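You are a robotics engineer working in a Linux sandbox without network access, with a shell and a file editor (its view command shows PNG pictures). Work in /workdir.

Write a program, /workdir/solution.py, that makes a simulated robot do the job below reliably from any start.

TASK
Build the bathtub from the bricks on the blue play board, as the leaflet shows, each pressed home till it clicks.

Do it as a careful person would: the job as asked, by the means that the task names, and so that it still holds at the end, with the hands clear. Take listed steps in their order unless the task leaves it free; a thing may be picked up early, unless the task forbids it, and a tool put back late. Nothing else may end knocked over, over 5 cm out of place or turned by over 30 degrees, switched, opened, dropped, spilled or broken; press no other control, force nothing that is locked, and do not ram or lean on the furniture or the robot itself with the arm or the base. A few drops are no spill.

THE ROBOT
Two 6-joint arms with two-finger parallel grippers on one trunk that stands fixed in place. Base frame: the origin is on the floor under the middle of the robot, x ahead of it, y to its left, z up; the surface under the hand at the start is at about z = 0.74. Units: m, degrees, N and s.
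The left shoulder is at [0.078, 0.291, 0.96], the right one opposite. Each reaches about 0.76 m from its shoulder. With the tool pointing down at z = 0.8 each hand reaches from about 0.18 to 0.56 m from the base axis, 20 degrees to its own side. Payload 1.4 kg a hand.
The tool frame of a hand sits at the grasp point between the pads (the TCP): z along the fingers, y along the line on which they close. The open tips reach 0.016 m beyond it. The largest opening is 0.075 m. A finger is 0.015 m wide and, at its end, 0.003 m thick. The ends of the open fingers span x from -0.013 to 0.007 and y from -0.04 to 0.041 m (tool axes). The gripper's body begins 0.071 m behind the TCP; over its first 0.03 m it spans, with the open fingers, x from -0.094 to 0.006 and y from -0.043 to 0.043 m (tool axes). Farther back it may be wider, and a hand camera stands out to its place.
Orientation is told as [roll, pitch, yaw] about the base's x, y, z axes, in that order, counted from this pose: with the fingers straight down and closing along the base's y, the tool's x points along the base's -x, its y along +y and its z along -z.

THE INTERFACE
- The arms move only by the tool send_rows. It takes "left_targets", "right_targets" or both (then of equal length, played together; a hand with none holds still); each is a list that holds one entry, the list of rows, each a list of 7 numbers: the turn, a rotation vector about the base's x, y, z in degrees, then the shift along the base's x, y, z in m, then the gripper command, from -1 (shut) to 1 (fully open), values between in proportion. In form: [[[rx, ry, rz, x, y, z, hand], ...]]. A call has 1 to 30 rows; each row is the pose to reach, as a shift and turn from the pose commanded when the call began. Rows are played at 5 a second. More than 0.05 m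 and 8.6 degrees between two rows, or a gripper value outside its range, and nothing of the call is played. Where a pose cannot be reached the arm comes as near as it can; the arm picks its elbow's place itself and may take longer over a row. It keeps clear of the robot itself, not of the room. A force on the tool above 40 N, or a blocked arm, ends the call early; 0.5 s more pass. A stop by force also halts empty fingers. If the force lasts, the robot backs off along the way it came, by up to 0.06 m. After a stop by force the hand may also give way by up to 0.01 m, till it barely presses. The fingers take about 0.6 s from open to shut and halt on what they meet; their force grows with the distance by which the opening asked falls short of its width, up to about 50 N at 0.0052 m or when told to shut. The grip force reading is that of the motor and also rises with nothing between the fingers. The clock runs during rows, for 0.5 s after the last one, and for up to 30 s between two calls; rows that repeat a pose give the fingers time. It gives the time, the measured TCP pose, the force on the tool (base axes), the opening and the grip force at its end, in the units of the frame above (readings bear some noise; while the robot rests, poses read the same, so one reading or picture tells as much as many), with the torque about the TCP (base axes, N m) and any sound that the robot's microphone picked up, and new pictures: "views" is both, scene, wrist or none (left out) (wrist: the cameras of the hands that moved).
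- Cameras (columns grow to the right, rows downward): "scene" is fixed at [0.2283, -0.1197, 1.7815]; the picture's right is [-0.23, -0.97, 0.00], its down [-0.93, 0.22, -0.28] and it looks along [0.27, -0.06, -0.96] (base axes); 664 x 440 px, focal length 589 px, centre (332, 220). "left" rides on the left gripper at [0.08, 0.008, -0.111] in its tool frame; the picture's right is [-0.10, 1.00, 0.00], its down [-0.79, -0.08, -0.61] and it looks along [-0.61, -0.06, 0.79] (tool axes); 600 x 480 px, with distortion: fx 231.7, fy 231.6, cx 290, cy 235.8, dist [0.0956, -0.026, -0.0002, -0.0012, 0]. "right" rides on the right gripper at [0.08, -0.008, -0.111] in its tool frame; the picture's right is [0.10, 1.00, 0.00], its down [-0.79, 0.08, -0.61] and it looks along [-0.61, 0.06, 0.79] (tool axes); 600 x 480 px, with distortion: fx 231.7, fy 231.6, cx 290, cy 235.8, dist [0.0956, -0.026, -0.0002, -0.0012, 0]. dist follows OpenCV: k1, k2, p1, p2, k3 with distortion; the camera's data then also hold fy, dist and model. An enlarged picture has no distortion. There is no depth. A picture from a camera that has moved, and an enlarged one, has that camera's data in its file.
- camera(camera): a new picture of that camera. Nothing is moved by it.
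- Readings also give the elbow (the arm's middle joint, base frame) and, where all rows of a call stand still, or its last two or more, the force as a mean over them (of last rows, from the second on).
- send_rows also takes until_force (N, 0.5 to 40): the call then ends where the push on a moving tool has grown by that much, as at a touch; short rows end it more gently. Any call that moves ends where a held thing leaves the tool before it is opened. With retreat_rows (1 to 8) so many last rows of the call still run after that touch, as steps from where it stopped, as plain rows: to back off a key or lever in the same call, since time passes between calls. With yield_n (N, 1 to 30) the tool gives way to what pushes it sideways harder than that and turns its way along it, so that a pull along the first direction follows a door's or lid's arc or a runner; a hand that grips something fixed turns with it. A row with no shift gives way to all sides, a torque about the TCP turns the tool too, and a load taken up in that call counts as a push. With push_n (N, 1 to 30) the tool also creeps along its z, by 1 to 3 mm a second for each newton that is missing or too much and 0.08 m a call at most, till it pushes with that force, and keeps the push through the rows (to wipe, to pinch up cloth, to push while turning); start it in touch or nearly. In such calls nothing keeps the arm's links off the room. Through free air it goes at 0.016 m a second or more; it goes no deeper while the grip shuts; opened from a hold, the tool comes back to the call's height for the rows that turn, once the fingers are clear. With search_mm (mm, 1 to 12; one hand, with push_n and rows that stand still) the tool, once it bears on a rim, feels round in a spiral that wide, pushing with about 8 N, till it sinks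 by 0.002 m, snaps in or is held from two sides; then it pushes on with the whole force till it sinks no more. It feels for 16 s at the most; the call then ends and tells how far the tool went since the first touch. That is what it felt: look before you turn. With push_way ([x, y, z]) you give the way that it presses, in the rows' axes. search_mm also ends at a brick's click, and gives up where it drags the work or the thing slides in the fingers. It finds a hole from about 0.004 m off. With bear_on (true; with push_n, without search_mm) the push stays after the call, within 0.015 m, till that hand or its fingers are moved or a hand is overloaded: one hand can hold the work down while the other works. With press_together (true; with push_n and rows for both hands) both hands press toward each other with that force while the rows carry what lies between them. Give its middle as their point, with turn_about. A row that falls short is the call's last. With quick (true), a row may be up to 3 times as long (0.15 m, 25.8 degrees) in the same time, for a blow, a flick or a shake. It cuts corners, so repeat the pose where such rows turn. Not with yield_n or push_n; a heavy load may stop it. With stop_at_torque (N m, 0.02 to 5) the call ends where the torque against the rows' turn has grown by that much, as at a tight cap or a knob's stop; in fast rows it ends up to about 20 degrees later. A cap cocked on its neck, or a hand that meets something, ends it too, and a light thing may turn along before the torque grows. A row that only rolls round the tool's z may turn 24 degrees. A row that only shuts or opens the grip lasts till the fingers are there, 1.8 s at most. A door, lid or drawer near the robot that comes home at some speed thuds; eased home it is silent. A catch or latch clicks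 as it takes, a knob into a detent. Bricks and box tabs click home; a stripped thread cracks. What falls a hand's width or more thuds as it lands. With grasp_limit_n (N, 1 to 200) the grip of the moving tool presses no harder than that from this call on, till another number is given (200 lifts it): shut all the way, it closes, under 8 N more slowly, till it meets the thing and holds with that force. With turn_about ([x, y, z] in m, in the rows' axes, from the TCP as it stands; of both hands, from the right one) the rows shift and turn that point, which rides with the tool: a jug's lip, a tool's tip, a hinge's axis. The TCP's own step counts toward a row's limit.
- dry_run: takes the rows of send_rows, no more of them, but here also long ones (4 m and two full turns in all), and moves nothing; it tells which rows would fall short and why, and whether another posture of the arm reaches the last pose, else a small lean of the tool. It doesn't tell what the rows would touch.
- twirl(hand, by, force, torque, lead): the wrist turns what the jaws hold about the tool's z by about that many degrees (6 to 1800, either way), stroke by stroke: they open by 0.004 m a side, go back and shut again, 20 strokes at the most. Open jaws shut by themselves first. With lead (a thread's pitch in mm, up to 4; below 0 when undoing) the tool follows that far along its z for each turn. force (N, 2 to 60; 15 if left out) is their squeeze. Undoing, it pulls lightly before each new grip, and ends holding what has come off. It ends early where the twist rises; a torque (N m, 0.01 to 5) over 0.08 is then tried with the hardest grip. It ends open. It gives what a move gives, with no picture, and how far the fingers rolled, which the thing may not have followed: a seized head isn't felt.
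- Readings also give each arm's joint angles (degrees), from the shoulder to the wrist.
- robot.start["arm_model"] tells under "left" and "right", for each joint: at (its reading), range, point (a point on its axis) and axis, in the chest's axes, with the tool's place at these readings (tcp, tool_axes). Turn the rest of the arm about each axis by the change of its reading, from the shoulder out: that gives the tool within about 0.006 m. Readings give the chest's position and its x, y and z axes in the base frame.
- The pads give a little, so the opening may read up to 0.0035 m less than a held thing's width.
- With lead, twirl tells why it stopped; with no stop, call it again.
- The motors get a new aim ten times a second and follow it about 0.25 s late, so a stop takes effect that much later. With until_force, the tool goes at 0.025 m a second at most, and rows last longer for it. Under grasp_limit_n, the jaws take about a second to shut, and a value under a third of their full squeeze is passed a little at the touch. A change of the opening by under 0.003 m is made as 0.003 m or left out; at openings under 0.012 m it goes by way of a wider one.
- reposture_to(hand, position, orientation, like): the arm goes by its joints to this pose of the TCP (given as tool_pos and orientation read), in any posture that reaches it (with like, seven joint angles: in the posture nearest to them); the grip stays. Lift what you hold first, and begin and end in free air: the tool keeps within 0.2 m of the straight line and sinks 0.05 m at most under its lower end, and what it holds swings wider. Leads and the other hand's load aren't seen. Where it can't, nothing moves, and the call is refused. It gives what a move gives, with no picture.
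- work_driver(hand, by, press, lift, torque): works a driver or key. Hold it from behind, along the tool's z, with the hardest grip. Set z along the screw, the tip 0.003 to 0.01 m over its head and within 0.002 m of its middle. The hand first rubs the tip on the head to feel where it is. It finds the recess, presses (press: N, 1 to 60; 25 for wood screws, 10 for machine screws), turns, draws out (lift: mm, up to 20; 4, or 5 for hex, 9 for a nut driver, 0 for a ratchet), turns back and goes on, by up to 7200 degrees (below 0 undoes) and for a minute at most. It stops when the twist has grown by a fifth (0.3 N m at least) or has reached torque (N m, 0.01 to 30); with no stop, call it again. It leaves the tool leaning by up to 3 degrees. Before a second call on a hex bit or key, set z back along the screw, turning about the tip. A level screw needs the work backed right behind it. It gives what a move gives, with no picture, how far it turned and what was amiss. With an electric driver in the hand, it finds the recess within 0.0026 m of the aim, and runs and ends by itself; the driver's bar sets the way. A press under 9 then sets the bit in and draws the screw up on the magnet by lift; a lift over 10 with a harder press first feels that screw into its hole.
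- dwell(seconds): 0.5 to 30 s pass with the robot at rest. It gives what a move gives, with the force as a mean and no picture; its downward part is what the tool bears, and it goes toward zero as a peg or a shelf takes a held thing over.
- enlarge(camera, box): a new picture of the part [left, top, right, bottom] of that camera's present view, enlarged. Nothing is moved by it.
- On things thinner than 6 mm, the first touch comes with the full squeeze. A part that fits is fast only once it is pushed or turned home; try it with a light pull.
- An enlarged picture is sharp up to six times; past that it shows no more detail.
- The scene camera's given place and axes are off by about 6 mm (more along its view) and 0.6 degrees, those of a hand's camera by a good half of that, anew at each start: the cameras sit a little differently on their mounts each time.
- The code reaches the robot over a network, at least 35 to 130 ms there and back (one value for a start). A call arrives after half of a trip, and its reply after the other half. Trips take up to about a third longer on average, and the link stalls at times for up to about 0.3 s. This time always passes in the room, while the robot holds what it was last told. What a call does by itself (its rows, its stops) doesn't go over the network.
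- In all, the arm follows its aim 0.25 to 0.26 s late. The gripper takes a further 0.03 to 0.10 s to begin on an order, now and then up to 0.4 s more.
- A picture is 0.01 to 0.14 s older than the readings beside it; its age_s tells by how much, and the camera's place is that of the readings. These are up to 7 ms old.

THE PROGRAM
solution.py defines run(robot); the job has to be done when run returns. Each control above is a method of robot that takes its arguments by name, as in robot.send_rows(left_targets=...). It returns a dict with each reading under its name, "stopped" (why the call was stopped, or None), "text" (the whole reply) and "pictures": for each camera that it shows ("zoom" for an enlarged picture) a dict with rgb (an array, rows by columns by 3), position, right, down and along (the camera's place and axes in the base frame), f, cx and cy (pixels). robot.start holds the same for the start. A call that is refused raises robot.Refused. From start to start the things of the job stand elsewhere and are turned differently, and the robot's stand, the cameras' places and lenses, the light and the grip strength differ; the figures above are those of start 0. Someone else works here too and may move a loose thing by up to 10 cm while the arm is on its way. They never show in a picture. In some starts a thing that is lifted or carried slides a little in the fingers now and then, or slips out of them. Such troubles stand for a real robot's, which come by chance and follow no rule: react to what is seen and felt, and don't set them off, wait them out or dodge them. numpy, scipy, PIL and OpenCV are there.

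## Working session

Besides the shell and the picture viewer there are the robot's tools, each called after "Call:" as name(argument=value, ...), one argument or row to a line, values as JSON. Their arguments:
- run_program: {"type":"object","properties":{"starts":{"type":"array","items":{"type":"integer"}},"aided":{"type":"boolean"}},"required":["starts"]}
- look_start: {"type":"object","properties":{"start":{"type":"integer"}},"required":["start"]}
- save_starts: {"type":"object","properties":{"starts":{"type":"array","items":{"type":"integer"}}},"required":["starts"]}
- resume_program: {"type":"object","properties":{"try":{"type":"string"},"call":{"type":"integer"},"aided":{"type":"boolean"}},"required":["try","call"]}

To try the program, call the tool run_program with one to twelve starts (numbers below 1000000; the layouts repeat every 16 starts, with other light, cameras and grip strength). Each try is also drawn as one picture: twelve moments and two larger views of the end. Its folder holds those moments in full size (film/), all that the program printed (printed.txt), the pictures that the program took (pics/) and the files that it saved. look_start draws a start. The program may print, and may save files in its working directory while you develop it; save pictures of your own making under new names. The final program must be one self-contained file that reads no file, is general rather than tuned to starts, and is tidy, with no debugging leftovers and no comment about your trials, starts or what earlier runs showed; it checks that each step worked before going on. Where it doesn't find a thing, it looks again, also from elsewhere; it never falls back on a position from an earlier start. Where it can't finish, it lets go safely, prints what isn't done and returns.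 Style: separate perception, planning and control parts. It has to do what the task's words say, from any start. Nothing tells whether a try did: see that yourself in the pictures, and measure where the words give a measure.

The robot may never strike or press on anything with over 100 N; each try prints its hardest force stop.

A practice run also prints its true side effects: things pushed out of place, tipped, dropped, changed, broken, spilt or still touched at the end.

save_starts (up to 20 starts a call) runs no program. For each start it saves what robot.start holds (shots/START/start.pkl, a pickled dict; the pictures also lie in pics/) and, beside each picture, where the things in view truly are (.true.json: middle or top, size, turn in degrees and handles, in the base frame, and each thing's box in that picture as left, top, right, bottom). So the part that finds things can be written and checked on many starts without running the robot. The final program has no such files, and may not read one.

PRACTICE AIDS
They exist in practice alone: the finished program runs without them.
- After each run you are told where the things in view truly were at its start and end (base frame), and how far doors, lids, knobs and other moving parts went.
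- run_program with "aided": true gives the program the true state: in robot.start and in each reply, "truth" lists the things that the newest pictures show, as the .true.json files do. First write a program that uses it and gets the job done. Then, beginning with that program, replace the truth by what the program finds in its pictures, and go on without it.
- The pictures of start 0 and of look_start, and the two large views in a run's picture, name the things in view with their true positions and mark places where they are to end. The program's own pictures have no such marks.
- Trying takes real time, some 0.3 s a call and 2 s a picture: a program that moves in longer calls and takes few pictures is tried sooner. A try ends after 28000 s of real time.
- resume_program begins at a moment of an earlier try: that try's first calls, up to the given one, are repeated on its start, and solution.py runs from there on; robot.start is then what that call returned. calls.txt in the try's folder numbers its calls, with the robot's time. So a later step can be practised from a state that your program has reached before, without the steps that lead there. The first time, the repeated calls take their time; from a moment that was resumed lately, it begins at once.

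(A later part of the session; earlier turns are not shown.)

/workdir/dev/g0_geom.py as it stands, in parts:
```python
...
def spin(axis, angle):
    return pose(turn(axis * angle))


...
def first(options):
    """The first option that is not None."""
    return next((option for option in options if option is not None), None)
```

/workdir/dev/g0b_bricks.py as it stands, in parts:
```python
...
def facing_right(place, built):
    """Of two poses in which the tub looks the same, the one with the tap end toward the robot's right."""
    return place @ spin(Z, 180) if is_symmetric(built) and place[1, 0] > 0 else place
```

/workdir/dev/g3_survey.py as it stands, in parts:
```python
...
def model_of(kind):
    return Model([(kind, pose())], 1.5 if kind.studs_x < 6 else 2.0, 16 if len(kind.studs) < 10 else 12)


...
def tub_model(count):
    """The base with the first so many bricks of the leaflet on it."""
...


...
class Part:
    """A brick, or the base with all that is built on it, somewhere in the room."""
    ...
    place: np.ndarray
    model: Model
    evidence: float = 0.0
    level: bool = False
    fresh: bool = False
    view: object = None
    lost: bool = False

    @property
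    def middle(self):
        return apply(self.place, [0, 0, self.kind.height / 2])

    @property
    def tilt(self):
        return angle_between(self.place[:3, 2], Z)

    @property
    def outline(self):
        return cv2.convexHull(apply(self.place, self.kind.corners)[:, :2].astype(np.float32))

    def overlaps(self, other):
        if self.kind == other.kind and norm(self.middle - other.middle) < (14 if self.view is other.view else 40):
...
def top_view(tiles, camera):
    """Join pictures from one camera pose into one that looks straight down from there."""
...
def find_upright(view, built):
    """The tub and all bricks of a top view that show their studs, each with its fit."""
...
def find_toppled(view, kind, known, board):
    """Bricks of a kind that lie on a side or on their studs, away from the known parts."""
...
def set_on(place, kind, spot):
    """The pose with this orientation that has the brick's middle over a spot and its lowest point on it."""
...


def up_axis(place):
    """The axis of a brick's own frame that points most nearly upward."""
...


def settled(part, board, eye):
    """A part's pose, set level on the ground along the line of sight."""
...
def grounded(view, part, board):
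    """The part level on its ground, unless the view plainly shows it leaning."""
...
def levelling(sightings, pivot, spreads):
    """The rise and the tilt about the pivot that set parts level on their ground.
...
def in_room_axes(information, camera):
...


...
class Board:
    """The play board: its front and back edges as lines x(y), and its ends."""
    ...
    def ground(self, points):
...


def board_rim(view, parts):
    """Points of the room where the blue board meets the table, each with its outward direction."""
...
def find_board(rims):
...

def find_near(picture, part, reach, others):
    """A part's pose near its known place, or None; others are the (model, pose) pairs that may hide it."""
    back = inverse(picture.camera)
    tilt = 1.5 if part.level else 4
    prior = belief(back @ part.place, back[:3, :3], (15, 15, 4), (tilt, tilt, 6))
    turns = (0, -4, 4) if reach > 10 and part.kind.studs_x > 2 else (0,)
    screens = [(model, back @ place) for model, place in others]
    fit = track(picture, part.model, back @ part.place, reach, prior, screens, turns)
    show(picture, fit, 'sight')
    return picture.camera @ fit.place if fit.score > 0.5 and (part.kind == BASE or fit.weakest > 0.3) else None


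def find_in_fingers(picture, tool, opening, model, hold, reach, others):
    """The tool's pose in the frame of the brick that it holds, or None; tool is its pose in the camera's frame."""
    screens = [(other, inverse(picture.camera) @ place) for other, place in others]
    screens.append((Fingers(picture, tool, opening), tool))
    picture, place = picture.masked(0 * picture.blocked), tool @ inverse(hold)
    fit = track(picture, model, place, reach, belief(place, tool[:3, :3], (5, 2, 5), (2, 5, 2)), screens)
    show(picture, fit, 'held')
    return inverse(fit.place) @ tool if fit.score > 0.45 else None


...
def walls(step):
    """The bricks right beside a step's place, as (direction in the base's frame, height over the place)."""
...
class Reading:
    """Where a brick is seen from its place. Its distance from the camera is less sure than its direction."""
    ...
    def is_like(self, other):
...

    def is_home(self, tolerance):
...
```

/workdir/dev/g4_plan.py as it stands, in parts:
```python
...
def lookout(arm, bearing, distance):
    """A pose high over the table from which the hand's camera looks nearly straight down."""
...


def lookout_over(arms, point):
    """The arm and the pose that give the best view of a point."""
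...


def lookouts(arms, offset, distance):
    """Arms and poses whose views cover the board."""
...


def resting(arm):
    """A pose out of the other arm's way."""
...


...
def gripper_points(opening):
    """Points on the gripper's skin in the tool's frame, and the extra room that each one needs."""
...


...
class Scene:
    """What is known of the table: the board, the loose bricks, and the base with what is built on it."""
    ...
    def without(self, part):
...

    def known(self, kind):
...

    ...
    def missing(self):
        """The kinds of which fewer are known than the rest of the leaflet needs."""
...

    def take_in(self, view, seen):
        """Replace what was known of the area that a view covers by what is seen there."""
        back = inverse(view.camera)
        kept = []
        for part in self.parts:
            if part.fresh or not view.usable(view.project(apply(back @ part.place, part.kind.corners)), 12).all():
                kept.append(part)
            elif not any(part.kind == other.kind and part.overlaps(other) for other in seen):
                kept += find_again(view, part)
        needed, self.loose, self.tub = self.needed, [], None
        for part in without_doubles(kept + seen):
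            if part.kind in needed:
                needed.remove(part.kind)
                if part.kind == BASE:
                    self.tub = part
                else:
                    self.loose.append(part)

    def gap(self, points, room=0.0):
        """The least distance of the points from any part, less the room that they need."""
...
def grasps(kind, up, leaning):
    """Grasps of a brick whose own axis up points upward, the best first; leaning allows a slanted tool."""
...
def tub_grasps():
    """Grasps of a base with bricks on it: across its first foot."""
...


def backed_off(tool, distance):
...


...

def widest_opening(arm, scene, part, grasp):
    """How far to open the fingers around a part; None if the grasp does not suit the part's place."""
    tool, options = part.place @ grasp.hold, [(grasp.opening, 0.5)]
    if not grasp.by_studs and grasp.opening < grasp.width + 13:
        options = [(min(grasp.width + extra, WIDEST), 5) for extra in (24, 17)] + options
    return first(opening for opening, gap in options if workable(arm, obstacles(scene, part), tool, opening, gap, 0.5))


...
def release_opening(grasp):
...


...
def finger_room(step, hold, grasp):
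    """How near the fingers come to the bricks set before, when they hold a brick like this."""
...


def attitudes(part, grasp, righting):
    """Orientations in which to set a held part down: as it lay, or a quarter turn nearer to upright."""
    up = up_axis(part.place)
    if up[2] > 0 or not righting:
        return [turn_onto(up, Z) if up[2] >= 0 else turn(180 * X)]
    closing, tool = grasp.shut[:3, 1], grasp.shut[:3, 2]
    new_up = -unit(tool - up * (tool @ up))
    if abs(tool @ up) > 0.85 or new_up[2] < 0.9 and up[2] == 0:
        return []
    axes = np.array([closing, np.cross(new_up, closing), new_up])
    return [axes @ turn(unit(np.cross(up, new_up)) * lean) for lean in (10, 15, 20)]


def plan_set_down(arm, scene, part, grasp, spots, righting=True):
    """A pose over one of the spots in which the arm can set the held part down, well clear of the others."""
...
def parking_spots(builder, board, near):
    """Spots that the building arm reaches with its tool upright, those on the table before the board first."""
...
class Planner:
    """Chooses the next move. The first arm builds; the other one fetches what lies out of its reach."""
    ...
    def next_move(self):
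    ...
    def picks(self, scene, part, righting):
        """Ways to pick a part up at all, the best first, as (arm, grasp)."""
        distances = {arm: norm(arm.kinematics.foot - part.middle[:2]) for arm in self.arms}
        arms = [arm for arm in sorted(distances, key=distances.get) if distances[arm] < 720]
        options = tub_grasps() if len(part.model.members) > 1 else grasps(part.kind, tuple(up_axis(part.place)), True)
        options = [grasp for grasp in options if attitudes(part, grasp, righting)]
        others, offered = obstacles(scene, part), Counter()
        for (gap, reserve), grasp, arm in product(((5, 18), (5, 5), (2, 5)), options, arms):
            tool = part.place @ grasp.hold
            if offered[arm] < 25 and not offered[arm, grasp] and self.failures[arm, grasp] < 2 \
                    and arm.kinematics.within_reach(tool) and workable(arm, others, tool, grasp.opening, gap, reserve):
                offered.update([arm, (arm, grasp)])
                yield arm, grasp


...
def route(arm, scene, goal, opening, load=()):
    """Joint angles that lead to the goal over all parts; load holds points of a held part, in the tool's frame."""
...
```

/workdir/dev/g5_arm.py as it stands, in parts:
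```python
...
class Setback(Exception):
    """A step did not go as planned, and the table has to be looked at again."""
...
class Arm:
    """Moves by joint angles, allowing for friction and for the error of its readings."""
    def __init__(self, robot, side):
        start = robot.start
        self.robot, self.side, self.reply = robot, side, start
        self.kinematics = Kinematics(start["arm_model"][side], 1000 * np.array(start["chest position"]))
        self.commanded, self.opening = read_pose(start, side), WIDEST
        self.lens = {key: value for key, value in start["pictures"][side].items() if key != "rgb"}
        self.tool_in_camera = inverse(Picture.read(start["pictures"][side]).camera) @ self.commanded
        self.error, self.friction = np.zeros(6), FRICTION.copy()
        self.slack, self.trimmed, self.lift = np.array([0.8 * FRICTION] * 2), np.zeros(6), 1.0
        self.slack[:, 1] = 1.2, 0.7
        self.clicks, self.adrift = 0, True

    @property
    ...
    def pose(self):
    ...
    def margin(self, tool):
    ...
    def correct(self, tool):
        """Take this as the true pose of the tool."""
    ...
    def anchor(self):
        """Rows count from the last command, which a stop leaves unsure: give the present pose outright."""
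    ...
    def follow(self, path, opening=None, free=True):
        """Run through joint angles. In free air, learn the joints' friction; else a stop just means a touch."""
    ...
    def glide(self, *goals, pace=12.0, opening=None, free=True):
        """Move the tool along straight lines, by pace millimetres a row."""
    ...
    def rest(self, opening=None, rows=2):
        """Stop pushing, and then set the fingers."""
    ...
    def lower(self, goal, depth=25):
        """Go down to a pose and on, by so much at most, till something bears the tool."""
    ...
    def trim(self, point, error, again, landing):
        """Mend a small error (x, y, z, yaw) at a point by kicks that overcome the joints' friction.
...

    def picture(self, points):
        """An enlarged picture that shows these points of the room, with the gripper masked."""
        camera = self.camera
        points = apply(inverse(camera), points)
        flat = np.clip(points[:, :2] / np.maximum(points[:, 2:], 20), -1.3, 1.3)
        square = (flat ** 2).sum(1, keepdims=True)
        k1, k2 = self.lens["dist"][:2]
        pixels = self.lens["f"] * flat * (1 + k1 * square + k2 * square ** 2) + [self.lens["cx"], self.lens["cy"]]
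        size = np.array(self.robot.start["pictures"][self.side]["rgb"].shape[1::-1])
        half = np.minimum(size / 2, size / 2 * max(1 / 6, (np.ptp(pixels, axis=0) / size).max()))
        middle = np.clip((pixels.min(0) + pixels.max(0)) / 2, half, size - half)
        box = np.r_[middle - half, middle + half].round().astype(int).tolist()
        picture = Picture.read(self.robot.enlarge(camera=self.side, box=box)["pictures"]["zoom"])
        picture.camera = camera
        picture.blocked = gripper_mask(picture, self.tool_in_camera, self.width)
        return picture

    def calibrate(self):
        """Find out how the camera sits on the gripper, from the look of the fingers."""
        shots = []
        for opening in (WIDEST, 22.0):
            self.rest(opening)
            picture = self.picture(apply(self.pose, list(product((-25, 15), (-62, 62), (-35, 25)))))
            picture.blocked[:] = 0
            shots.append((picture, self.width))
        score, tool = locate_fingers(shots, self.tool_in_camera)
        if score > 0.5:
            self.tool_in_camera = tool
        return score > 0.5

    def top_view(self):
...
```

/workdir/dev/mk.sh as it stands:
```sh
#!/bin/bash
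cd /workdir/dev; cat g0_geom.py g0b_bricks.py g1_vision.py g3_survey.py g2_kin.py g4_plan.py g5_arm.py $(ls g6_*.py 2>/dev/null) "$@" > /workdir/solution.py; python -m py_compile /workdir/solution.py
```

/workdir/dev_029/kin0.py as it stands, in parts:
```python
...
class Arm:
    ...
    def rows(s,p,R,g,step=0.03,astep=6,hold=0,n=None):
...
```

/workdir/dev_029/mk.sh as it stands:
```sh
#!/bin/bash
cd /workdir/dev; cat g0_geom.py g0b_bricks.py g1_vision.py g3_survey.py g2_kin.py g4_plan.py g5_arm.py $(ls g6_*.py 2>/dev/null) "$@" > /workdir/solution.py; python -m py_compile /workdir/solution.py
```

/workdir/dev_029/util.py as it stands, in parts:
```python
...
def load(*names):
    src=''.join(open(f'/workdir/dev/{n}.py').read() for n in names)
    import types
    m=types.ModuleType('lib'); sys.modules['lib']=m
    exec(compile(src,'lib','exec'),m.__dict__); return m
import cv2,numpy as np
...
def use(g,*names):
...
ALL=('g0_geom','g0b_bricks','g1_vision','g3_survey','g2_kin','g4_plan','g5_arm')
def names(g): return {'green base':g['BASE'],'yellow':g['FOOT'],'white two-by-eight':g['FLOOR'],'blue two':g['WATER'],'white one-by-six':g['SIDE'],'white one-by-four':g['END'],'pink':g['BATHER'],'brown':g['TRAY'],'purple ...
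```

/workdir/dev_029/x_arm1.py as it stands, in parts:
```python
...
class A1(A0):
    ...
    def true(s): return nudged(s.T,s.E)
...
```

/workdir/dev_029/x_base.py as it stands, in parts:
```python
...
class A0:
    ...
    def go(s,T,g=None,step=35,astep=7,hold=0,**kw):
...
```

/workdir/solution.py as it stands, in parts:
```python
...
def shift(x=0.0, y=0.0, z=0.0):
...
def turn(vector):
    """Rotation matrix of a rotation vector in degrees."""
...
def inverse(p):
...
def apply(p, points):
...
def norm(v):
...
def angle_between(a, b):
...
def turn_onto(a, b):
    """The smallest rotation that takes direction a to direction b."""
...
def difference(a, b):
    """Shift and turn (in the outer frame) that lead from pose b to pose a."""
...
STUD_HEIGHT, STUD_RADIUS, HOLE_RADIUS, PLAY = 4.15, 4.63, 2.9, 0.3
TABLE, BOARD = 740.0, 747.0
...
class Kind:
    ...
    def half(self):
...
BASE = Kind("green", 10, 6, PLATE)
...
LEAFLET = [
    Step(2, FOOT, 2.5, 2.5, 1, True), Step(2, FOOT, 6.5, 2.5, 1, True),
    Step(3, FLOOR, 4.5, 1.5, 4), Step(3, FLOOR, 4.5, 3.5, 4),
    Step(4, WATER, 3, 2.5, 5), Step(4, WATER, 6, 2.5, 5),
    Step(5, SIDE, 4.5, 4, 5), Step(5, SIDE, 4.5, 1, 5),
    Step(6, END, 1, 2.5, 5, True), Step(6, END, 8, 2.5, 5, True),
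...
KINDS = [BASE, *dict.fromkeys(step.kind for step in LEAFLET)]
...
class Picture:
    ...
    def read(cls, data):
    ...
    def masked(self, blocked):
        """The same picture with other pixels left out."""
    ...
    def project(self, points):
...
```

```bash
cd /workdir/dev; python - <<'EOF'
def sub(path, old, new, count=1):
    s=open(path).read()
    assert s.count(old)>=1, (path, old[:60])
    open(path,'w').write(s.replace(old,new,count))
p='g4_plan.py'
sub(p,'''        options = tub_grasps() if len(part.model.members) > 1 else grasps(part.kind, tuple(up_axis(part.place)), True)
        options = [grasp for grasp in options if attitudes(part, grasp, righting)]
''','''        up = up_axis(part.place)
        options = tub_grasps() if len(part.model.members) > 1 else grasps(part.kind, tuple(up), True)
        options = [grasp for grasp in options if up[2] > 0 or attitudes(part, grasp, righting)]
''')
sub(p,'''def widest_opening(''','''def neighbours(scene, part, grasp):
    """The parts that the gripper comes close to when it takes a part."""
    points = apply(part.place @ grasp.hold, gripper_points(grasp.opening)[0])
    return [other for other in scene.without(part).parts if not other.lost and Scene(loose=[other]).gap(points) < 20]


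def widest_opening(''')
p='g3_survey.py'
sub(p,'''def find_near(picture, part, reach, others):''','''def find_near(picture, part, reach, others, least_edges=12):''')
sub(p,'''    return picture.camera @ fit.place if fit.score > 0.5 and (part.kind == BASE or fit.weakest > 0.3) else None
''','''    log(' fit', part.kind, '%.2f/%.2f' % (fit.score, fit.weakest), len(fit.rows))
    sure = fit.score > 0.5 and (part.kind == BASE or fit.weakest > 0.3) and len(fit.rows) >= least_edges
    return replace(part, place=picture.camera @ fit.place) if sure else None
''')
sub(p,'''"""A part's pose near its known place, or None;''','''"""The part as it is seen near its known place, or None;''')
sub(p,'''    show(picture, fit, 'held')
''','''    show(picture, fit, 'held')
    log(' held %.2f/%.2f' % (fit.score, fit.weakest), 'slid', difference(inverse(tool) @ fit.place, inverse(hold)), 'w %.1f' % opening)
''')
sub(p,'''    @property
    def on_studs(self):
        """Whether the brick sits so squarely on its studs that they may have entered it."""
        highest = min([7.5] + [height - 0.8 for _, height in self.walls]) if self.centred_height > 2.4 else 3
        return self.across < 0.6 and self.twist < 0.5 and self.centred_height < 4.5 + self.lean and self.height < highest
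''','''    def on_studs(self, leeway=0.0):
        """Whether the brick sits so squarely on its studs that they may have entered it."""
        highest = min([7.5] + [height - 0.8 for _, height in self.walls]) if self.centred_height > 2.4 - leeway else 3
        misfits = (self.across - 0.6, self.twist - 0.5, self.centred_height - self.lean - 4.5, self.height - highest)
        return max(misfits) < leeway
''')
sub(p,'''    @property
    def tilt(self):''','''    @property
    def corners(self):
        return apply(self.place, self.model.corners)

    @property
    def tilt(self):''')
p='g5_arm.py'
sub(p,'''        self.clicks, self.adrift = 0, True
''','''        self.clicks, self.adrift, self.calibrated = 0, True, False
''')
sub(p,'''        if score > 0.5:
            self.tool_in_camera = tool
        return score > 0.5
''','''        if score > 0.5:
            self.tool_in_camera, self.calibrated = tool, True
''')
sub(p,'''    def picture(self, points):
        """An enlarged picture that shows these points of the room, with the gripper masked."""
        camera = self.camera
        points = apply(inverse(camera), points)
''','''    def picture(self, points, border=0.0):
        """An enlarged picture that shows these points of the room and a border around them, the gripper masked."""
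        camera = self.camera
        points = apply(inverse(camera), np.vstack([points + border * way for way in (X, -X, Y, -Y)]))
''')
EOF
cat > g6_build.py <<'EOF'


# =============================================================================
# Control: the job
# =============================================================================

SURVEY_ROUNDS = ((0, 385), (12, 385), (-8, 300), (6, 370))
PRESSING = (29, 38)
MOVES_PER_BRICK = 16


class Defeat(Exception):
    """The job cannot be finished."""


@dataclass
class Held:
    """A part in the fingers; hold is the tool's pose in the part's frame."""

    part: Part
    grasp: Grasp
    hold: np.ndarray


class Handler:
    """Looks at the table with the cameras of both hands, picks parts up and sets them down."""

    def __init__(self, robot):
        self.right, self.left = self.arms = Arm(robot, "right"), Arm(robot, "left")
        self.scene, self.rounds = Scene(), cycle(SURVEY_ROUNDS)
        self.active, self.held = None, None

    @property
    def held_place(self):
        return self.active.pose @ inverse(self.held.hold)

    @property
    def grip_is_empty(self):
        return self.active.width < self.held.grasp.width - 5

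    def check_grip(self):
        if self.held is not None and self.grip_is_empty:
            raise Setback(f"the {self.held.part.kind} slipped out")

    def travel(self, arm, goal, opening=None):
        """Move one arm to a pose over all parts, after the other arm has made room."""
        if self.active is not arm:
            self.active = self.left if arm is self.right else self.right
            self.travel(self.active, resting(self.active))
            self.active = arm
        scene, load = self.scene, []
        if self.held is not None:
            scene = scene.without(self.held.part)
            load = [apply(inverse(self.held.hold), self.held.part.model.edges[::8, :3])]
        arm.anchor()
        arm.follow(route(arm, scene, goal, max(arm.opening, opening or 0, arm.width), load), opening)
        self.check_grip()

    def view_from(self, arm, tool):
        """A top view and the upright parts in it. Since they stand level, they also tell the arm's error."""
        self.travel(arm, tool)
        if not arm.calibrated:
            arm.calibrate()
        if arm.opening > 6:
            arm.rest(6, rows=3)
        view, board = arm.top_view(), self.scene.board
        found = find_upright(view, self.scene.built)
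        change = levelling([(part.place, in_room_axes(fit.information, view.camera),
                             BOARD if board is None else board.ground(part.middle)) for part, fit in found.items()],
                           arm.pose[:3, 3], (5, 3, 3))
        arm.correct(change @ arm.pose)
        view.camera = change @ view.camera
        for part in found:
            part.place = change @ part.place
        keep(view, found)
        return view, list(found)

    def survey(self, near=None):
        """Look the table over till all bricks are known, first around a point if one is given."""
        scene, views = self.scene, []
        for part in scene.parts:
            part.fresh = False
        stations = lookouts(self.arms, *next(self.rounds))
        if near is not None:
            stations.sort(key=lambda station: norm(station[1][:2, 3] - near[:2]))
            stations.insert(0, lookout_over(self.arms, near))
        for count, station in enumerate(stations + lookouts(self.arms, *next(self.rounds)), 1):
            views.append(self.view_from(*station))
            if scene.board is None and count >= len(stations):
                scene.board = find_board([board_rim(*view) for view in views])
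            if scene.board is not None:
                scene.take_in(views)
                views = []
                log('survey', 'missing', [str(k) for k in scene.missing])
                if not scene.missing:
                    return

    def screens(self, part):
        """The things that may hide some of a part, as (model, pose)."""
        carried = self.held.part if self.held is not None else None
        return [(other.model, self.held_place if other is carried else other.place)
                for other in self.scene.without(part).parts
                if other is carried or norm(other.middle - part.middle) < 130 and not other.lost]

    def sight(self, part, reach, region=None):
        """Find a part near its known place, mend that place and the arm's error by it, and give the picture."""
        arm = self.active
        for reach in (reach, 30):
            picture = arm.picture(part.corners if region is None else region, reach + 5)
            found = find_near(picture, part, reach, self.screens(part))
            if found is not None:
                break
        else:
            part.lost = True
            raise Setback(f"the {part.kind} is not where it was")
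        up = found.place[:3, :3] @ up_axis(part.place)
        part.level &= angle_between(up, Z) < 5 or self.held is not None
        if part.level:
            pivot = shift(*arm.pose[:3, 3])
            change = pivot @ pose(turn_onto(up, Z)) @ inverse(pivot)
            change = shift(0, 0, part.middle[2] - apply(change, found.middle)[2]) @ change
            arm.correct(change @ arm.pose)
            found.place, picture.camera = change @ found.place, change @ picture.camera
        log('  sight moved', found.middle - part.middle, 'yaw %.1f' % difference(found.place, part.place)[5], 'E', arm.error)
        self.scene.relocate(part, found.place)
        return picture

    def sight_held(self, picture, reach):
        """Measure how the held part sits in the fingers; False if it is not seen there."""
        arm, held, tub = self.active, self.held, self.scene.tub
        others = [(tub.model, tub.place)] if tub not in (None, held.part) else []
        hold = first(find_in_fingers(picture, arm.tool_in_camera, arm.width, held.part.model, held.hold, span, others)
                     for span in (reach, 12))
        if hold is not None:
            held.hold = hold
        return hold is not None

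    def pick(self, arm, part, grasp):
        """Take a part; False if it turns out to lie so that the grasp does not suit it."""
        log('PICK', part.kind, arm.side, 'at', part.middle, 'tilt %.0f' % part.tilt, 'studs' * grasp.by_studs, 'tool z', (part.place @ grasp.hold)[:3, 2], 't', arm.reply['time'])
        self.travel(arm, backed_off(part.place @ grasp.hold, 40), grasp.opening)
        close = neighbours(self.scene, part, grasp)
        picture = self.sight(part, 24, np.vstack([other.corners for other in (part, *close)]))
        for other in close:
            found = find_near(picture, other, 14, self.screens(other), least_edges=60)
            if found is not None:
                log('  neighbour moved', found.middle - other.middle)
                other.place = settled(found, self.scene.board, picture.camera[:3, 3]) if other.level else found.place
        opening = widest_opening(arm, self.scene, part, grasp)
        if opening is None:
            log('UNSUITED', arm.margin(part.place @ grasp.hold))
            return False
        tool = part.place @ grasp.hold
        arm.glide(backed_off(tool, 34), backed_off(tool, 9 if grasp.by_studs else 22), opening=opening)
        self.sight(part, 6)
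        error = self.straddle(part, grasp)
        if error is None:
            log('UNSTRADDLED')
            arm.glide(backed_off(arm.pose, 40), free=False)
            return False
        arm.rest(0, rows=3)
        log('  shut w %.1f of %.1f' % (arm.width, grasp.width), 'from %.0f' % opening)
        if not -5 < arm.width - grasp.width < 2.5:
            arm.rest(opening, rows=3)
            raise Setback(f"the fingers did not close on the {part.kind}")
        self.held = Held(part, grasp, grasp.shut @ shift(*error * [1, 0, 1]))
        lifted = shift(0, 0, 14) @ arm.pose
        arm.glide(lifted, backed_off(lifted, 12), pace=13)
        return True

    def straddle(self, part, grasp):
        """Bring the open fingers around a part; the tool's remaining error, or None if it stays too large."""
        arm, allowed = self.active, np.array([1.8, 1.5 if grasp.by_studs else 3.5, 1.4])
        arm.glide(shift(0, 0, -2.5 * grasp.lands) @ part.place @ grasp.hold, pace=6, free=False)
        for _ in range(7):
            self.sight(part, 6)
            error = apply(inverse(part.place @ grasp.hold), arm.pose[:3, 3])
            log('  at', error)
            if (np.abs(error) < allowed).all():
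                return error
            miss = difference(arm.pose, part.place @ grasp.hold)
            arm.trim(arm.pose[:3, 3], 0.7 * np.r_[miss[:3], 0], False, grasp.lands)
            allowed += [0.2, 0.15, 0.2]
        return None

    def set_down(self, place):
        """Set the held part down, and see that it stands there."""
        arm, held, part = self.active, self.held, self.held.part
        self.travel(arm, shift(0, 0, 22) @ place @ held.hold)
        self.sight_held(arm.picture(apply(self.held_place, part.model.corners), 12), 8)
        arm.lower(place @ held.hold)
        log('DOWN', part.kind, difference(self.held_place, place), 't', arm.reply['time'])
        part.place = self.held_place
        part.place = settled(part, self.scene.board, part.middle + 1000 * Z)
        part.level, part.view, self.held = True, None, None
        arm.rest(held.grasp.opening, rows=3)
        arm.glide(backed_off(arm.pose, 12), backed_off(arm.pose, 40), free=False)
        self.sight(part, 14)

    def empty_hand(self):
        """Set down what the hand still holds, and draw it back from the parts."""
        arm, held = self.active, self.held
        if held is not None:
            arm.rest(0)
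            if not self.grip_is_empty:
                arm.glide(shift(0, 0, 25) @ arm.pose, free=False)
                spots = parking_spots(self.right, self.scene.board, arm.pose[:3, 3]) * (held.part.kind != BASE)
                place = plan_set_down(arm, self.scene, held.part, held.grasp, spots)
                return self.set_down(held.part.place if place is None else place)
            held.part.lost, self.held = True, None
        if arm.pose[2, 3] < BOARD + 140:
            arm.glide(backed_off(arm.pose, 35), free=False)


class Builder(Handler):
    """Works through the leaflet with the right arm."""

    def __init__(self, robot):
        super().__init__(robot)
        self.planner, self.setbacks = Planner(self.arms, self.scene), (Setback, robot.Refused)

    def over_seat(self, step, height, shy=0.0):
        """The tool's pose with the held brick over its place, shy of the bricks beside it."""
        away = -shy * sum((direction for direction, _ in walls(step)), np.zeros(3))
        return self.scene.tub.place @ shift(*away + height * Z) @ step.place @ self.held.hold

    def gauge(self, step, reach):
        """Where the held brick is from its place, seen in one picture of both."""
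        tub = self.scene.tub
        self.check_grip()
        x, y = np.maximum(step.kind.half[:2] + 2, 38)
        around = apply(tub.place @ step.place, list(product((-x, x), (-y, y), (0, 20))))
        picture = self.sight(tub, reach, np.vstack([around, apply(self.held_place, self.held.part.model.corners)]))
        if not self.sight_held(picture, min(reach, 8)) and reach > 8:
            raise Setback(f"the {step.kind} does not sit in the fingers as it should")
        reading = Reading(step, tub.place, self.held_place, picture.camera[:3, 3])
        log(' gauge', reading.error, 'h %.2f x %.2f lean %.2f' % (reading.centred_height, reading.across, reading.lean), 'level', reading.level, 't', self.right.reply['time'])
        return reading

    def set_brick(self, step):
        """Bring the held brick onto its studs, press it home and let go."""
        arm, held, scene = self.right, self.held, self.scene
        log('SET', step.kind)
        self.travel(arm, self.over_seat(step, max(scene.tub.model.high[2] - step.place[2, 3], 0) + 12, 2))
        self.gauge(step, 20)
        arm.clicks = 0
        for _ in range(6):
            if finger_room(step, held.hold, held.grasp) < 0.3 or angle_between(held.hold[:3, 2], -Z) > 7:
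                raise Setback(f"the {step.kind} has slid in the fingers")
            self.approach(step)
            if self.seat(step):
                self.release()
                scene.add_brick()
                log('DONE', scene.built, 'clicks', arm.clicks, 't', arm.reply['time'], 'call', arm.robot.calls, 'rt %.0f' % (time.time() - T0))
                return
            log('ANEW')
        raise Setback(f"the {step.kind} would not go onto its studs")

    def approach(self, step):
        """Lower the held brick onto its place in stages. If the tub hangs on it already, set that down."""
        arm = self.right
        wall = max([STUD_HEIGHT] + [height for _, height in walls(step)])
        for height in (wall + 6, STUD_HEIGHT + 6) if wall > 10 else (wall + 5,):
            arm.glide(self.over_seat(step, height, 2 if wall > 10 else 0.6), free=False)
            if height > wall:
                arm.anchor()
            if self.gauge(step, 5).on_studs() and height > 20:
                return arm.lower(arm.pose, 35)
        arm.glide(self.over_seat(step, -1, 0.3), pace=5, free=False)

    def seat(self, step):
        """Hop the held brick about till the studs enter it, and press it home; False if it needs a new approach."""
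        arm, last, action, presses, stuck = self.right, None, None, 0, 0
        for _ in range(26):
            reading = self.gauge(step, 4)
            if action == "hop":
                presses, stuck = (presses, stuck + 1) if reading.is_like(last) else (0, 0)
            if reading.is_home((2.3 if presses > 2 else 1.5) if arm.clicks else 0.8 * (presses > 2)):
                return True
            on_studs = reading.on_studs(0.2 * min(stuck, 3))
            if arm.clicks and presses < 4 or on_studs and (action != "press" or reading.height < 3.85):
                action, presses = "press", presses + 1
                self.press(step, reading, presses)
            elif reading.astray and not on_studs:
                return False
            elif reading.level is None and (action != "lower" or reading.height < last.height - 1):
                action = "lower"
                arm.glide(self.over_seat(step, -1), pace=5, free=False)
            else:
                feeling = np.r_[0.45 * turn(137 * presses * Z)[0, :2], 0, 0] * (presses > 1)
                again = action == "hop" and reading.level == last.level
                action, arm.clicks = "hop", 0
                log('   hop', reading.miss + feeling, 'lift %.2f' % arm.lift, arm.slack[:, 3:].ravel())
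                arm.trim(reading.place[:3, 3], reading.miss + feeling, again, True)
            last = reading
        return False

    def press(self, step, reading, count):
        """Press the held brick for the so-manieth time: harder from the second, with a new grip from the fourth."""
        arm = self.right
        if count > 10:
            self.release()
            raise Defeat(f"the {step.kind} is on its studs but does not click home")
        if count > 3 and count % 2 == 0:
            log('REGRIP')
            arm.rest(release_opening(self.held.grasp), rows=3)
            arm.rest(0, rows=3)
        arm.press(reading.middle, PRESSING[count > 1], -reading.error[3:])

    def release(self):
        """Let go of the held brick at its place on the tub."""
        arm, held, self.held = self.right, self.held, None
        self.scene.loose.remove(held.part)
        arm.rest(release_opening(held.grasp), rows=3)
        arm.glide(shift(0, 0, 26) @ arm.pose, pace=9, free=False)

    def advance(self):
        """Make the next move that the job needs."""
        scene, planner, step = self.scene, self.planner, LEAFLET[self.scene.built]
        for kind in (BASE, step.kind):
            if not scene.known(kind):
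                raise Setback(f"the {kind} is not in sight")
        move = planner.next_move()
        if move is None:
            planner.failures.clear()
            raise Setback(f"no grasp leads on toward setting the {step.kind}")
        move.part.place = move.start
        planner.failures[move.arm, move.grasp] += 1
        if not self.pick(move.arm, move.part, move.grasp):
            return
        if move.goal is None:
            self.set_brick(step)
        else:
            self.set_down(move.goal)
        if move.part is scene.tub:
            scene.tub.place, planner.has_moved_base = facing_right(scene.tub.place, scene.built), True
        planner.failures.clear()

    def recover(self):
        """Empty the hand, and look again: first around the place where the hand is."""
        near = None
        if self.scene.board is not None:
            near = self.active.pose[:3, 3]
            self.empty_hand()
        self.survey(near)

    def build(self):
        """Set all bricks, with a new look at the table after each setback."""
        moves, in_doubt = 0, True
        while self.scene.built < len(LEAFLET):
            built = self.scene.built
            try:
                if in_doubt:
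                    self.recover()
                    in_doubt = False
                log('== call', self.right.robot.calls, 'cpu %.0f rt %.0f' % (time.process_time(), time.time() - T0), freeze(self))
                self.advance()
            except self.setbacks as setback:
                print(f"Looking again, because {setback}.")
                log('SETBACK call', self.right.robot.calls)
                in_doubt = True
            moves = moves + 1 if self.scene.built == built else 0
            if moves >= MOVES_PER_BRICK:
                raise Defeat(f"the {LEAFLET[built].kind} could not be set")

    def withdraw(self):
        """Empty the hand and take it away from the table."""
        for action in [self.empty_hand] * (self.held is not None) + [lambda: self.travel(self.right, resting(self.right))]:
            try:
                action()
            except self.setbacks as setback:
                print(f"While drawing back, {setback}.")


def run(robot):
    robot = rec(robot)
    builder = Builder(robot)
    try:
        builder.build()
    except Defeat as defeat:
        print(f"Giving up, because {defeat}.")
    builder.withdraw()
    left = [f"{step.kind} (step {step.number})" for step in LEAFLET[builder.scene.built:]]
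    print("Not set: " + ", ".join(left) if left else "The bathtub is built; every brick is pressed home.")
    log(dump(builder))
EOF
python - <<'EOF'
def sub(path, old, new, count=1):
    s=open(path).read()
    assert s.count(old)>=1, (path, old[:60])
    open(path,'w').write(s.replace(old,new,count))
p='/workdir/dev/g4_plan.py'
sub(p,'''    def take_in(self, view, seen):
        """Replace''','''    def add_brick(self):
        self.built += 1
        self.tub.model = tub_model(self.built)

    def relocate(self, part, place):
        """Give a part its newly seen place. A small shift holds for all that were surveyed in the same view."""
        moved = replace(part, place=place).middle - part.middle
        for other in self.without(part).loose:
            if other.view is part.view is not None and norm(moved) < 14:
                other.place = shift(*moved[:2]) @ other.place
        part.place, part.lost = place, False

    def take_in(self, views):
        """Take in top views with their upright parts, and search them for toppled bricks that are still missing."""
        for view, parts in views:
            self.merge(view, [grounded(view, part, self.board) for part in parts])
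        for view, _ in views:
            for kind in self.missing:
                if kind != BASE:
                    others = [part for part in self.parts if not part.lost]
                    self.merge(view, find_toppled(view, kind, others, self.board))

    def merge(self, view, seen):
        """Replace''')
EOF
cat > x_dev.py <<'EOF'


# ---- development helpers ----
import pickle, builtins, os, time, sys, traceback
np.set_printoptions(suppress=True, linewidth=220, precision=2)
_out = open('out.txt', 'a', buffering=1)
def print(*a):
    builtins.print(*a, file=_out)
T0 = time.time()
class Rec:
    def __init__(s, robot): s.robot = robot; s.start = s.start0 = robot.start; s.log = []; s.Refused = robot.Refused; s.calls = 0
    def __getattr__(s, n):
        def f(**kw):
            r = getattr(s.robot, n)(**kw); s.calls += 1
            s.log.append((n, kw, {k: v for k, v in r.items() if k not in ('pictures', 'truth')})); return r
        return f
rec = Rec
log = print
_n = [0]
def show(picture, fit, tag):
    img = picture.rgb.copy(); img[picture.blocked > 0] = img[picture.blocked > 0] * 0.7
    px = picture.project(apply(fit.place, fit.rows[:, :3]))
    for p, s in zip(px, fit.support): cv2.circle(img, tuple((np.clip(p, -99, 999) * 16).round().astype(int).tolist()), 9, (255, 255, 0) if s > .4 else (255, 0, 0), -1, cv2.LINE_AA, 4)
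    _n[0] += 1; cv2.imwrite('d%03d_%s.jpg' % (_n[0], tag), img[..., ::-1]); _out.write('[%d]' % _n[0])
def keep(view, found):
    _n[0] += 1; pickle.dump(dict(rgb=view.rgb, f=view.f, centre=view.centre, camera=view.camera, blocked=view.blocked), open('v%03d.pkl' % _n[0], 'wb'))
    print('[%d] view' % _n[0], ' '.join('%s%d:%d' % (p.kind.colour[:2], len(p.kind.studs), 100 * p.evidence) for p in found))
def dump(b):
    pickle.dump(b.right.robot.log, open('log.pkl', 'wb')); return 'END rt %.0f' % (time.time() - T0)
def freeze(b):
    robot = b.right.robot
    if time.time() - T0 > CAP or os.path.exists('/tmp/stop') or os.path.exists('stop'): raise Defeat('of the time cap')
    if b.scene.tub is None: return ''
    def part(p): return dict(kind=KINDS.index(p.kind), place=p.place, evidence=p.evidence, level=p.level, lost=p.lost, view=id(p.view) if p.view is not None else None)
    def arm(a): return {k: (v if k != 'reply' else {x: y for x, y in v.items() if x not in ('pictures', 'arm_model')}) for k, v in a.__dict__.items() if k not in ('robot', 'kinematics')}
    d = dict(arms=[arm(a) for a in b.arms], board=b.scene.board.__dict__, loose=[part(p) for p in b.scene.loose], tub=part(b.scene.tub), built=b.scene.built,
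             active=b.active.side, moved=b.planner.has_moved_base)
    if not os.path.exists('start.pkl'): pickle.dump(robot.start0, open('start.pkl', 'wb'))
    pickle.dump(d, open('s%04d.pkl' % robot.calls, 'wb')); return ''
def thaw(robot, path):
    d = pickle.load(open(path, 'rb')); robot.start = robot.start0 = pickle.load(open(os.path.dirname(path) + '/start.pkl', 'rb')); b = Builder(robot); views = {None: None}
    for a, s in zip(b.arms, d['arms']): a.__dict__.update(s)
    b.active = b.right if d['active'] == 'right' else b.left; b.planner.has_moved_base = d['moved']
    def part(p): k = KINDS[p['kind']]; return Part(k, p['place'], tub_model(d['built']) if k == BASE else model_of(k), p['evidence'], p['level'], False, views.setdefault(p['view'], object()), p['lost'])
    b.scene.__dict__.update(board=Board(**d['board']), loose=[part(p) for p in d['loose']], tub=part(d['tub']), built=d['built'])
    robot.calls = int(path[-8:-4]); return b
CAP = 9000
EOF
cat > /tmp/e.py <<'EOF'
_run = run
def run(robot):
    try: _run(robot)
    except Exception: log('CRASH', traceback.format_exc()[-1200:])
EOF
./mk.sh x_dev.py /tmp/e.py; python -m pyflakes /workdir/solution.py 2>&1 | head
```

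```text
python3.13: No module named pyflakes
```

```bash
cd /workdir/dev; python - <<'EOF'
def sub(path, old, new, count=1):
    s=open(path).read()
    assert s.count(old)>=1, (path, old[:60])
    open(path,'w').write(s.replace(old,new,count))
sub('g6_build.py','((0, 385), (12, 385), (-8, 300), (6, 370))','((0, 385), (12, 385), (6, 375), (-8, 300))')
sub('g4_plan.py','''        for other in self.without(part).loose:
            if other.view is part.view is not None and norm(moved) < 14:''','''        for other in self.without(part).loose:
            if other.view is part.view is not None and part is not self.tub and norm(moved) < 14:''')
s=open('util.py').read()
s=s.replace("exec(compile(src,'lib','exec'),m.__dict__); return m","m.__dict__.update(log=lambda *a:0,show=lambda *a:0); exec(compile(src,'lib','exec'),m.__dict__); return m")
open('util.py','w').write(s)
EOF
cat > /tmp/p.py <<'EOF'
import sys,time; sys.path.insert(0,'/workdir/dev')
from util import *
use(globals(),*ALL); N=names(globals())
class R: pass
def scene_of(st):
    r=R(); r.start=pickle.load(open(f'/workdir/shots/{st}/start.pkl','rb')); arms=[Arm(r,'right'),Arm(r,'left')]
    tr={}
    for f in glob.glob(f'/workdir/shots/{st}/pics/*.true.json'):
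        j=json.load(open(f)); j=j['things'] if isinstance(j,dict) else j
        for t in j: tr[t['name'],tuple(t['centre'])]=t
    sc=Scene(Board(np.array([0,437.]),np.array([0,655.]),(-680,290)))
    for t in tr.values():
        k=[v for n,v in N.items() if t['name'].startswith(n)]
        if not k: continue
        k=k[0]; c=np.array(t['centre'])*1000; P=spin(Z,t['yaw'])
        if t['tilt']>60:
            P=(P@spin(X,90)) if not k.round else spin(Y,-90)@spin(Z,-90)
            if P[0,2]>0: P=spin(Z,180)@P
        elif t['tilt']: P=spin(Y,-t['tilt'])@P
        p=Part(k,set_on(P,k,(c[0],c[1],t['foot_top_z'][0]*1000)),model_of(k),level=t['tilt']<1)
        if k==BASE: sc.tub=p; p.place=facing_right(p.place,0)
        else: sc.loose.append(p)
    return arms,sc
def play(arms,sc):
    pl=Planner(arms,sc); out=[]; t0=time.process_time(); n=0
    while sc.built<18 and n<60:
        n+=1
        if not sc.known(LEAFLET[sc.built].kind): out.append('(-%s)'%LEAFLET[sc.built].kind.colour[:2]); sc.add_brick(); continue
        m=pl.next_move()
        if m is None: out.append('**NONE %s**'%LEAFLET[sc.built].kind); break
        p,g=m.part,m.grasp
        if m.goal is None: sc.loose.remove(p); sc.add_brick(); continue
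        pit=np.degrees(np.arcsin(g.hold[:3,0]@up_axis(p.place))); ro=np.degrees(np.arcsin(g.hold[:3,1]@up_axis(p.place)))
        out.append('%s%s%d%s:%s%s%d%s'%('' if p.kind==LEAFLET[sc.built].kind else '!',p.kind.colour[:2],len(p.kind.studs),'L%d'%angle_between(m.goal[:3,2],Z) if p.tilt>60 else '',m.arm.side[0],'S'*g.by_studs,round(pit),'r%d'%round(ro) if abs(ro)>1 else ''))
        p.place=m.goal; p.place=settled(p,sc.board,p.middle+1000*Z); p.level=True
        if p is sc.tub: p.place=facing_right(p.place,sc.built); pl.has_moved_base=True
    return 'site %s t %.0f '%(sc.tub.middle[:2].round(),time.process_time()-t0)+' '.join(out)
if __name__=='__main__':
  for st in map(int,sys.argv[1:]):
    arms,sc=scene_of(st); print(st,play(arms,sc),flush=True)
  for a in arms: print([round(a.margin(lookout(a,b,d))) for b in (-50,0,50) for d in (300,385)])
EOF
cd /workdir; (python /tmp/p.py 0 1 2 3 4 5 6 7 > /tmp/o1 2>&1 & python /tmp/p.py 8 9 10 11 12 13 14 15 > /tmp/o2 2>&1; wait); cat /tmp/o1 /tmp/o2
```

```text
0 site [ 487. -230.] t 12 !gr60:rS0 ye8:l0 wh16:l-20 bl6:r0 wh6:l-30r7 wh4:l-5 wh4:r-30 pi4:r-25 br4:l0 gr2:r-5 (-bl) re1:l-35 (-gr) (-gr)
1 site [ 487. -230.] t 3 !gr60:rS0 ye8:l0 ye8:l-30 wh16:l-20 bl6:r-40 wh6:r-40 wh6:l-35 wh4L20:r-35 pi4:r-30 br4:l0 gr2:r-15 (-bl) re1:l-25 (-gr) (-gr)
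2 site [ 487. -185.] t 2 !wh16:r0 !gr60:rS-5 ye8:l0 ye8:l-25 wh16:l-5 bl6:r-25 bl6:r-15 wh6:rS-30 wh6:l0 wh4:l-40r-6 pi4:l0 br4:l0 (-bl) re1:l-25 (-gr) (-gr)
3 site [ 487. -170.] t 3 !gr60:rS0 ye8:l-25 ye8:l0 wh16:l0 bl6:r-15 bl6:r-20 wh6:l15 wh4:r-30 wh4:l0 pi4:l-30 br4:l0 gr2:r-15 (-bl) re1:l-35 (-gr) (-gr)
4 site [ 487. -230.] t 6 !gr60:rS0 ye8:l0 wh16:l-20 bl6:r-25 bl6:r-40 wh6:rS-40 wh4:r-15 pi4:l-30 br4:l0 pu2:r-30 (-gr) bl1:l-15 re1:r-25 (-gr) (-gr)
5 site [ 487. -200.] t 5 !wh16:r0 !gr60:rS-10 ye8:l0 ye8:l-25 wh16:l-5 bl6:r0 bl6:r-30 wh6L10:lS-35 wh4:l0 pi4:l-35 br4:l-5 pu2:r-30 gr2:r-20 (-bl) re1:l-20 (-gr) (-gr)
6 site [ 487. -245.] t 2 !gr60:rS0 ye8:l0 ye8:l-30 wh16:l-20 bl6:r-35 wh6:l-30r7 wh4:r-20 br4:l-35 pu2:r-25 gr2:r-30 (-bl) re1:l0 (-gr) (-gr)
7 site [ 487. -185.] t 3 !gr60:rS0 ye8:l-30 wh16:l-10 wh6:r-10r-15 wh6:l-35 wh4L15:l-35 wh4:r-30 pi4:l-40 br4:l0 gr2:r-30 (-bl) re1:l0 (-gr) (-gr)
[16, 11, 16, 11, 16, 11]
[16, 10, 16, 10, 16, 10]
8 site [ 487. -230.] t 11 !gr60:rS-5 ye8:l-30 wh16:l-20 bl6:r-20 wh6:r-40 wh4L15:l-35 wh4:r-35 pi4:r-25 br4:l0 pu2:r-15 gr2:r-10 (-bl) re1:l0r-8 (-gr) (-gr)
9 site [ 487. -200.] t 2 !gr60:rS-5 ye8:l0 ye8:l0r-15 wh16:l-10 bl6:r-15 wh6:l-30 wh4:r-25 wh4:r-20 pi4:l-35 br4:l0 gr2:r-25 (-bl) (-gr) (-gr)
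10 site [ 487. -230.] t 3 !gr60:rS0 ye8:l-35 ye8:l0 wh16:l-20 bl6:r-30 bl6:r-30 wh6:l-30r7 wh4L20:r-35 pi4:r-40 br4:l0 pu2:r-20 gr2:r-20 (-bl) re1:r-15 (-gr) (-gr)
11 site [ 487. -185.] t 2 !gr60:rS0 ye8:l0 ye8:l-30 wh16:l-10 bl6:r-25 bl6:r-15 wh6:l-40r-6 wh4:r-35 pi4:l-35 br4:l0 pu2:r-20 (-bl) (-gr) (-gr)
12 site [ 487. -245.] t 2 !gr60:rS0 ye8:l-30 wh16:l-20 bl6:r-10 bl6:r-40 wh6:lS-40 wh4:r-10 pi4:r0r8 br4:l0 gr2:r-35 (-bl) (-gr) (-gr)
13 site [ 487. -245.] t 2 !gr60:rS0 ye8:l0 ye8:l-35 wh16:r-20 bl6:r0 bl6:r0 wh6:r0r-15 wh6:rS-40 wh4:r-40 pi4:r-35 br4:l-5 gr2:r-10 (-bl) (-gr) (-gr)
14 site [ 487. -200.] t 3 !wh16:r0 !gr60:rS0 ye8:l0 ye8:l-20 wh16:l0 bl6:r-15 wh6:l25 wh4:r-25 wh4:l0 pi4:r-35 pu2:r-30 gr2:r-30 (-bl) re1:l0 (-gr) (-gr)
15 site [ 487. -230.] t 2 !gr60:rS0 ye8:l-30 wh16:r-30 bl6:r-20 bl6:r-20 wh6:l0 wh4:r-40r-6 wh4:l0 pi4:l-40 br4:l0 pu2:r-35 (-bl) re1:l-20 (-gr) (-gr)
[16, 11, 16, 11, 16, 11]
[16, 11, 16, 11, 16, 11]
```

```bash
cd /workdir/dev; cat > /tmp/e1.py <<'EOF'
CAP = 600
EOF
./mk.sh x_dev.py /tmp/e.py /tmp/e1.py
```

```text
(no output)
```

Call:
run_program(
  starts=[2,13],
)

```text
start 2: the program ran to its end; ended at 206 s after 156 calls; force stops 0; side effects: none; picture: runs/031_start2/film.png
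truly, at the start (base frame, m): green base plate middle [0.553, -0.166, 0.753], turned 177.0 degrees; yellow two-by-four brick middle [0.639, 0.248, 0.759], turned -91.0 degrees; yellow two-by-four brick middle [0.464, 0.25, 0.759], turned -89.0 degrees; white two-by-eight building plate middle [0.463, -0.308, 0.753], turned -88.0 degrees; white two-by-eight building plate middle [0.523, 0.124, 0.753], turned 91.0 degrees; blue two-by-three building plate middle [0.548, -0.488, 0.753], turned 103.0 degrees; blue two-by-three building plate middle [0.635, -0.27, 0.753], turned 103.0 degrees; white one-by-six brick middle [0.64, -0.439, 0.759], turned 61.0 degrees; white one-by-six brick middle [0.434, 0.124, 0.758], turned -28.0 degrees; white one-by-four brick middle [0.572, -0.412, 0.759], turned -89.0 degrees; white one-by-four brick middle [0.636, 0.014, 0.759], turned 85.0 degrees; pink round brick middle [0.493, 0.02, 0.759], turned 58.0 degrees; brown one-by-four building plate middle [0.51, 0.233, 0.753], turned 95.0 degrees; purple one-by-two brick middle [0.523, -0.299, 0.759], turned 58.0 degrees; grey one-by-two brick middle [0.492, -0.503, 0.759], turned -22.0 degrees; red round brick middle [0.622, 0.162, 0.759], turned -74.0 degrees
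truly, at the end (base frame, m): green base plate middle [0.489, -0.182, 0.753], turned 92.0 degrees; yellow two-by-four brick middle [0.49, -0.214, 0.766], turned -178.0 degrees; yellow two-by-four brick middle [0.488, -0.15, 0.766], turned -178.0 degrees; white two-by-eight building plate middle [0.329, -0.249, 0.745], turned -158.0 degrees; white two-by-eight building plate middle [0.524, 0.124, 0.753], turned 91.0 degrees; blue two-by-three building plate middle [0.548, -0.488, 0.753], turned 103.0 degrees; blue two-by-three building plate middle [0.635, -0.27, 0.753], turned 103.0 degrees; white one-by-six brick middle [0.64, -0.439, 0.759], turned 61.0 degrees; white one-by-six brick middle [0.434, 0.124, 0.758], turned -28.0 degrees; white one-by-four brick middle [0.572, -0.412, 0.759], turned -89.0 degrees; white one-by-four brick middle [0.636, 0.014, 0.759], turned 85.0 degrees; pink round brick middle [0.493, 0.02, 0.759], turned 58.0 degrees; brown one-by-four building plate middle [0.51, 0.233, 0.753], turned 95.0 degrees; purple one-by-two brick middle [0.523, -0.299, 0.759], turned 58.0 degrees; grey one-by-two brick middle [0.493, -0.503, 0.759], turned -22.0 degrees; red round brick middle [0.622, 0.162, 0.759], turned -74.0 degrees

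start 13: the program ran to its end; ended at 193 s after 134 calls; force stops 0; side effects: none; picture: runs/031_start13/film.png
truly, at the start (base frame, m): green base plate middle [0.448, -0.236, 0.753], turned 38.0 degrees; yellow two-by-four brick middle [0.639, 0.098, 0.759], turned -91.0 degrees; yellow two-by-four brick middle [0.472, 0.082, 0.759], turned -94.0 degrees; white two-by-eight building plate middle [0.461, -0.424, 0.753], turned -90.0 degrees; white two-by-eight building plate middle [0.523, -0.026, 0.753], turned 91.0 degrees; blue two-by-three building plate middle [0.454, -0.58, 0.753], turned 34.0 degrees; blue two-by-three building plate middle [0.552, -0.384, 0.753], turned -90.0 degrees; white one-by-six brick middle [0.615, -0.422, 0.759], turned 74.0 degrees; white one-by-six brick middle [0.642, -0.041, 0.759], turned 111.0 degrees; white one-by-four brick middle [0.6, -0.571, 0.759], turned 12.0 degrees; white one-by-four brick middle [0.471, -0.047, 0.759], turned 59.0 degrees; pink round brick middle [0.643, -0.139, 0.759], turned 72.0 degrees; brown one-by-four building plate middle [0.516, 0.098, 0.753], turned 88.0 degrees; purple one-by-two brick middle [0.525, -0.466, 0.759], turned -68.0 degrees; grey one-by-two brick middle [0.447, -0.638, 0.759], turned 135.0 degrees; red round brick middle [0.507, -0.128, 0.759], turned -83.0 degrees
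truly, at the end (base frame, m): green base plate middle [0.493, -0.246, 0.753], turned 92.0 degrees; yellow two-by-four brick middle [0.494, -0.278, 0.766], turned -178.0 degrees; yellow two-by-four brick middle [0.492, -0.214, 0.766], turned 2.0 degrees; white two-by-eight building plate middle [0.461, -0.424, 0.753], turned -90.0 degrees; white two-by-eight building plate middle [0.523, -0.026, 0.753], turned 91.0 degrees; blue two-by-three building plate middle [0.454, -0.58, 0.753], turned 34.0 degrees; blue two-by-three building plate middle [0.552, -0.384, 0.753], turned -91.0 degrees; white one-by-six brick middle [0.615, -0.422, 0.759], turned 74.0 degrees; white one-by-six brick middle [0.642, -0.041, 0.759], turned 111.0 degrees; white one-by-four brick middle [0.6, -0.571, 0.759], turned 12.0 degrees; white one-by-four brick middle [0.471, -0.047, 0.759], turned 59.0 degrees; pink round brick middle [0.643, -0.139, 0.759], turned 72.0 degrees; brown one-by-four building plate middle [0.516, 0.098, 0.753], turned 88.0 degrees; purple one-by-two brick middle [0.525, -0.466, 0.759], turned -68.0 degrees; grey one-by-two brick middle [0.447, -0.638, 0.759], turned 135.0 degrees; red round brick middle [0.507, -0.128, 0.759], turned -83.0 degrees
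```

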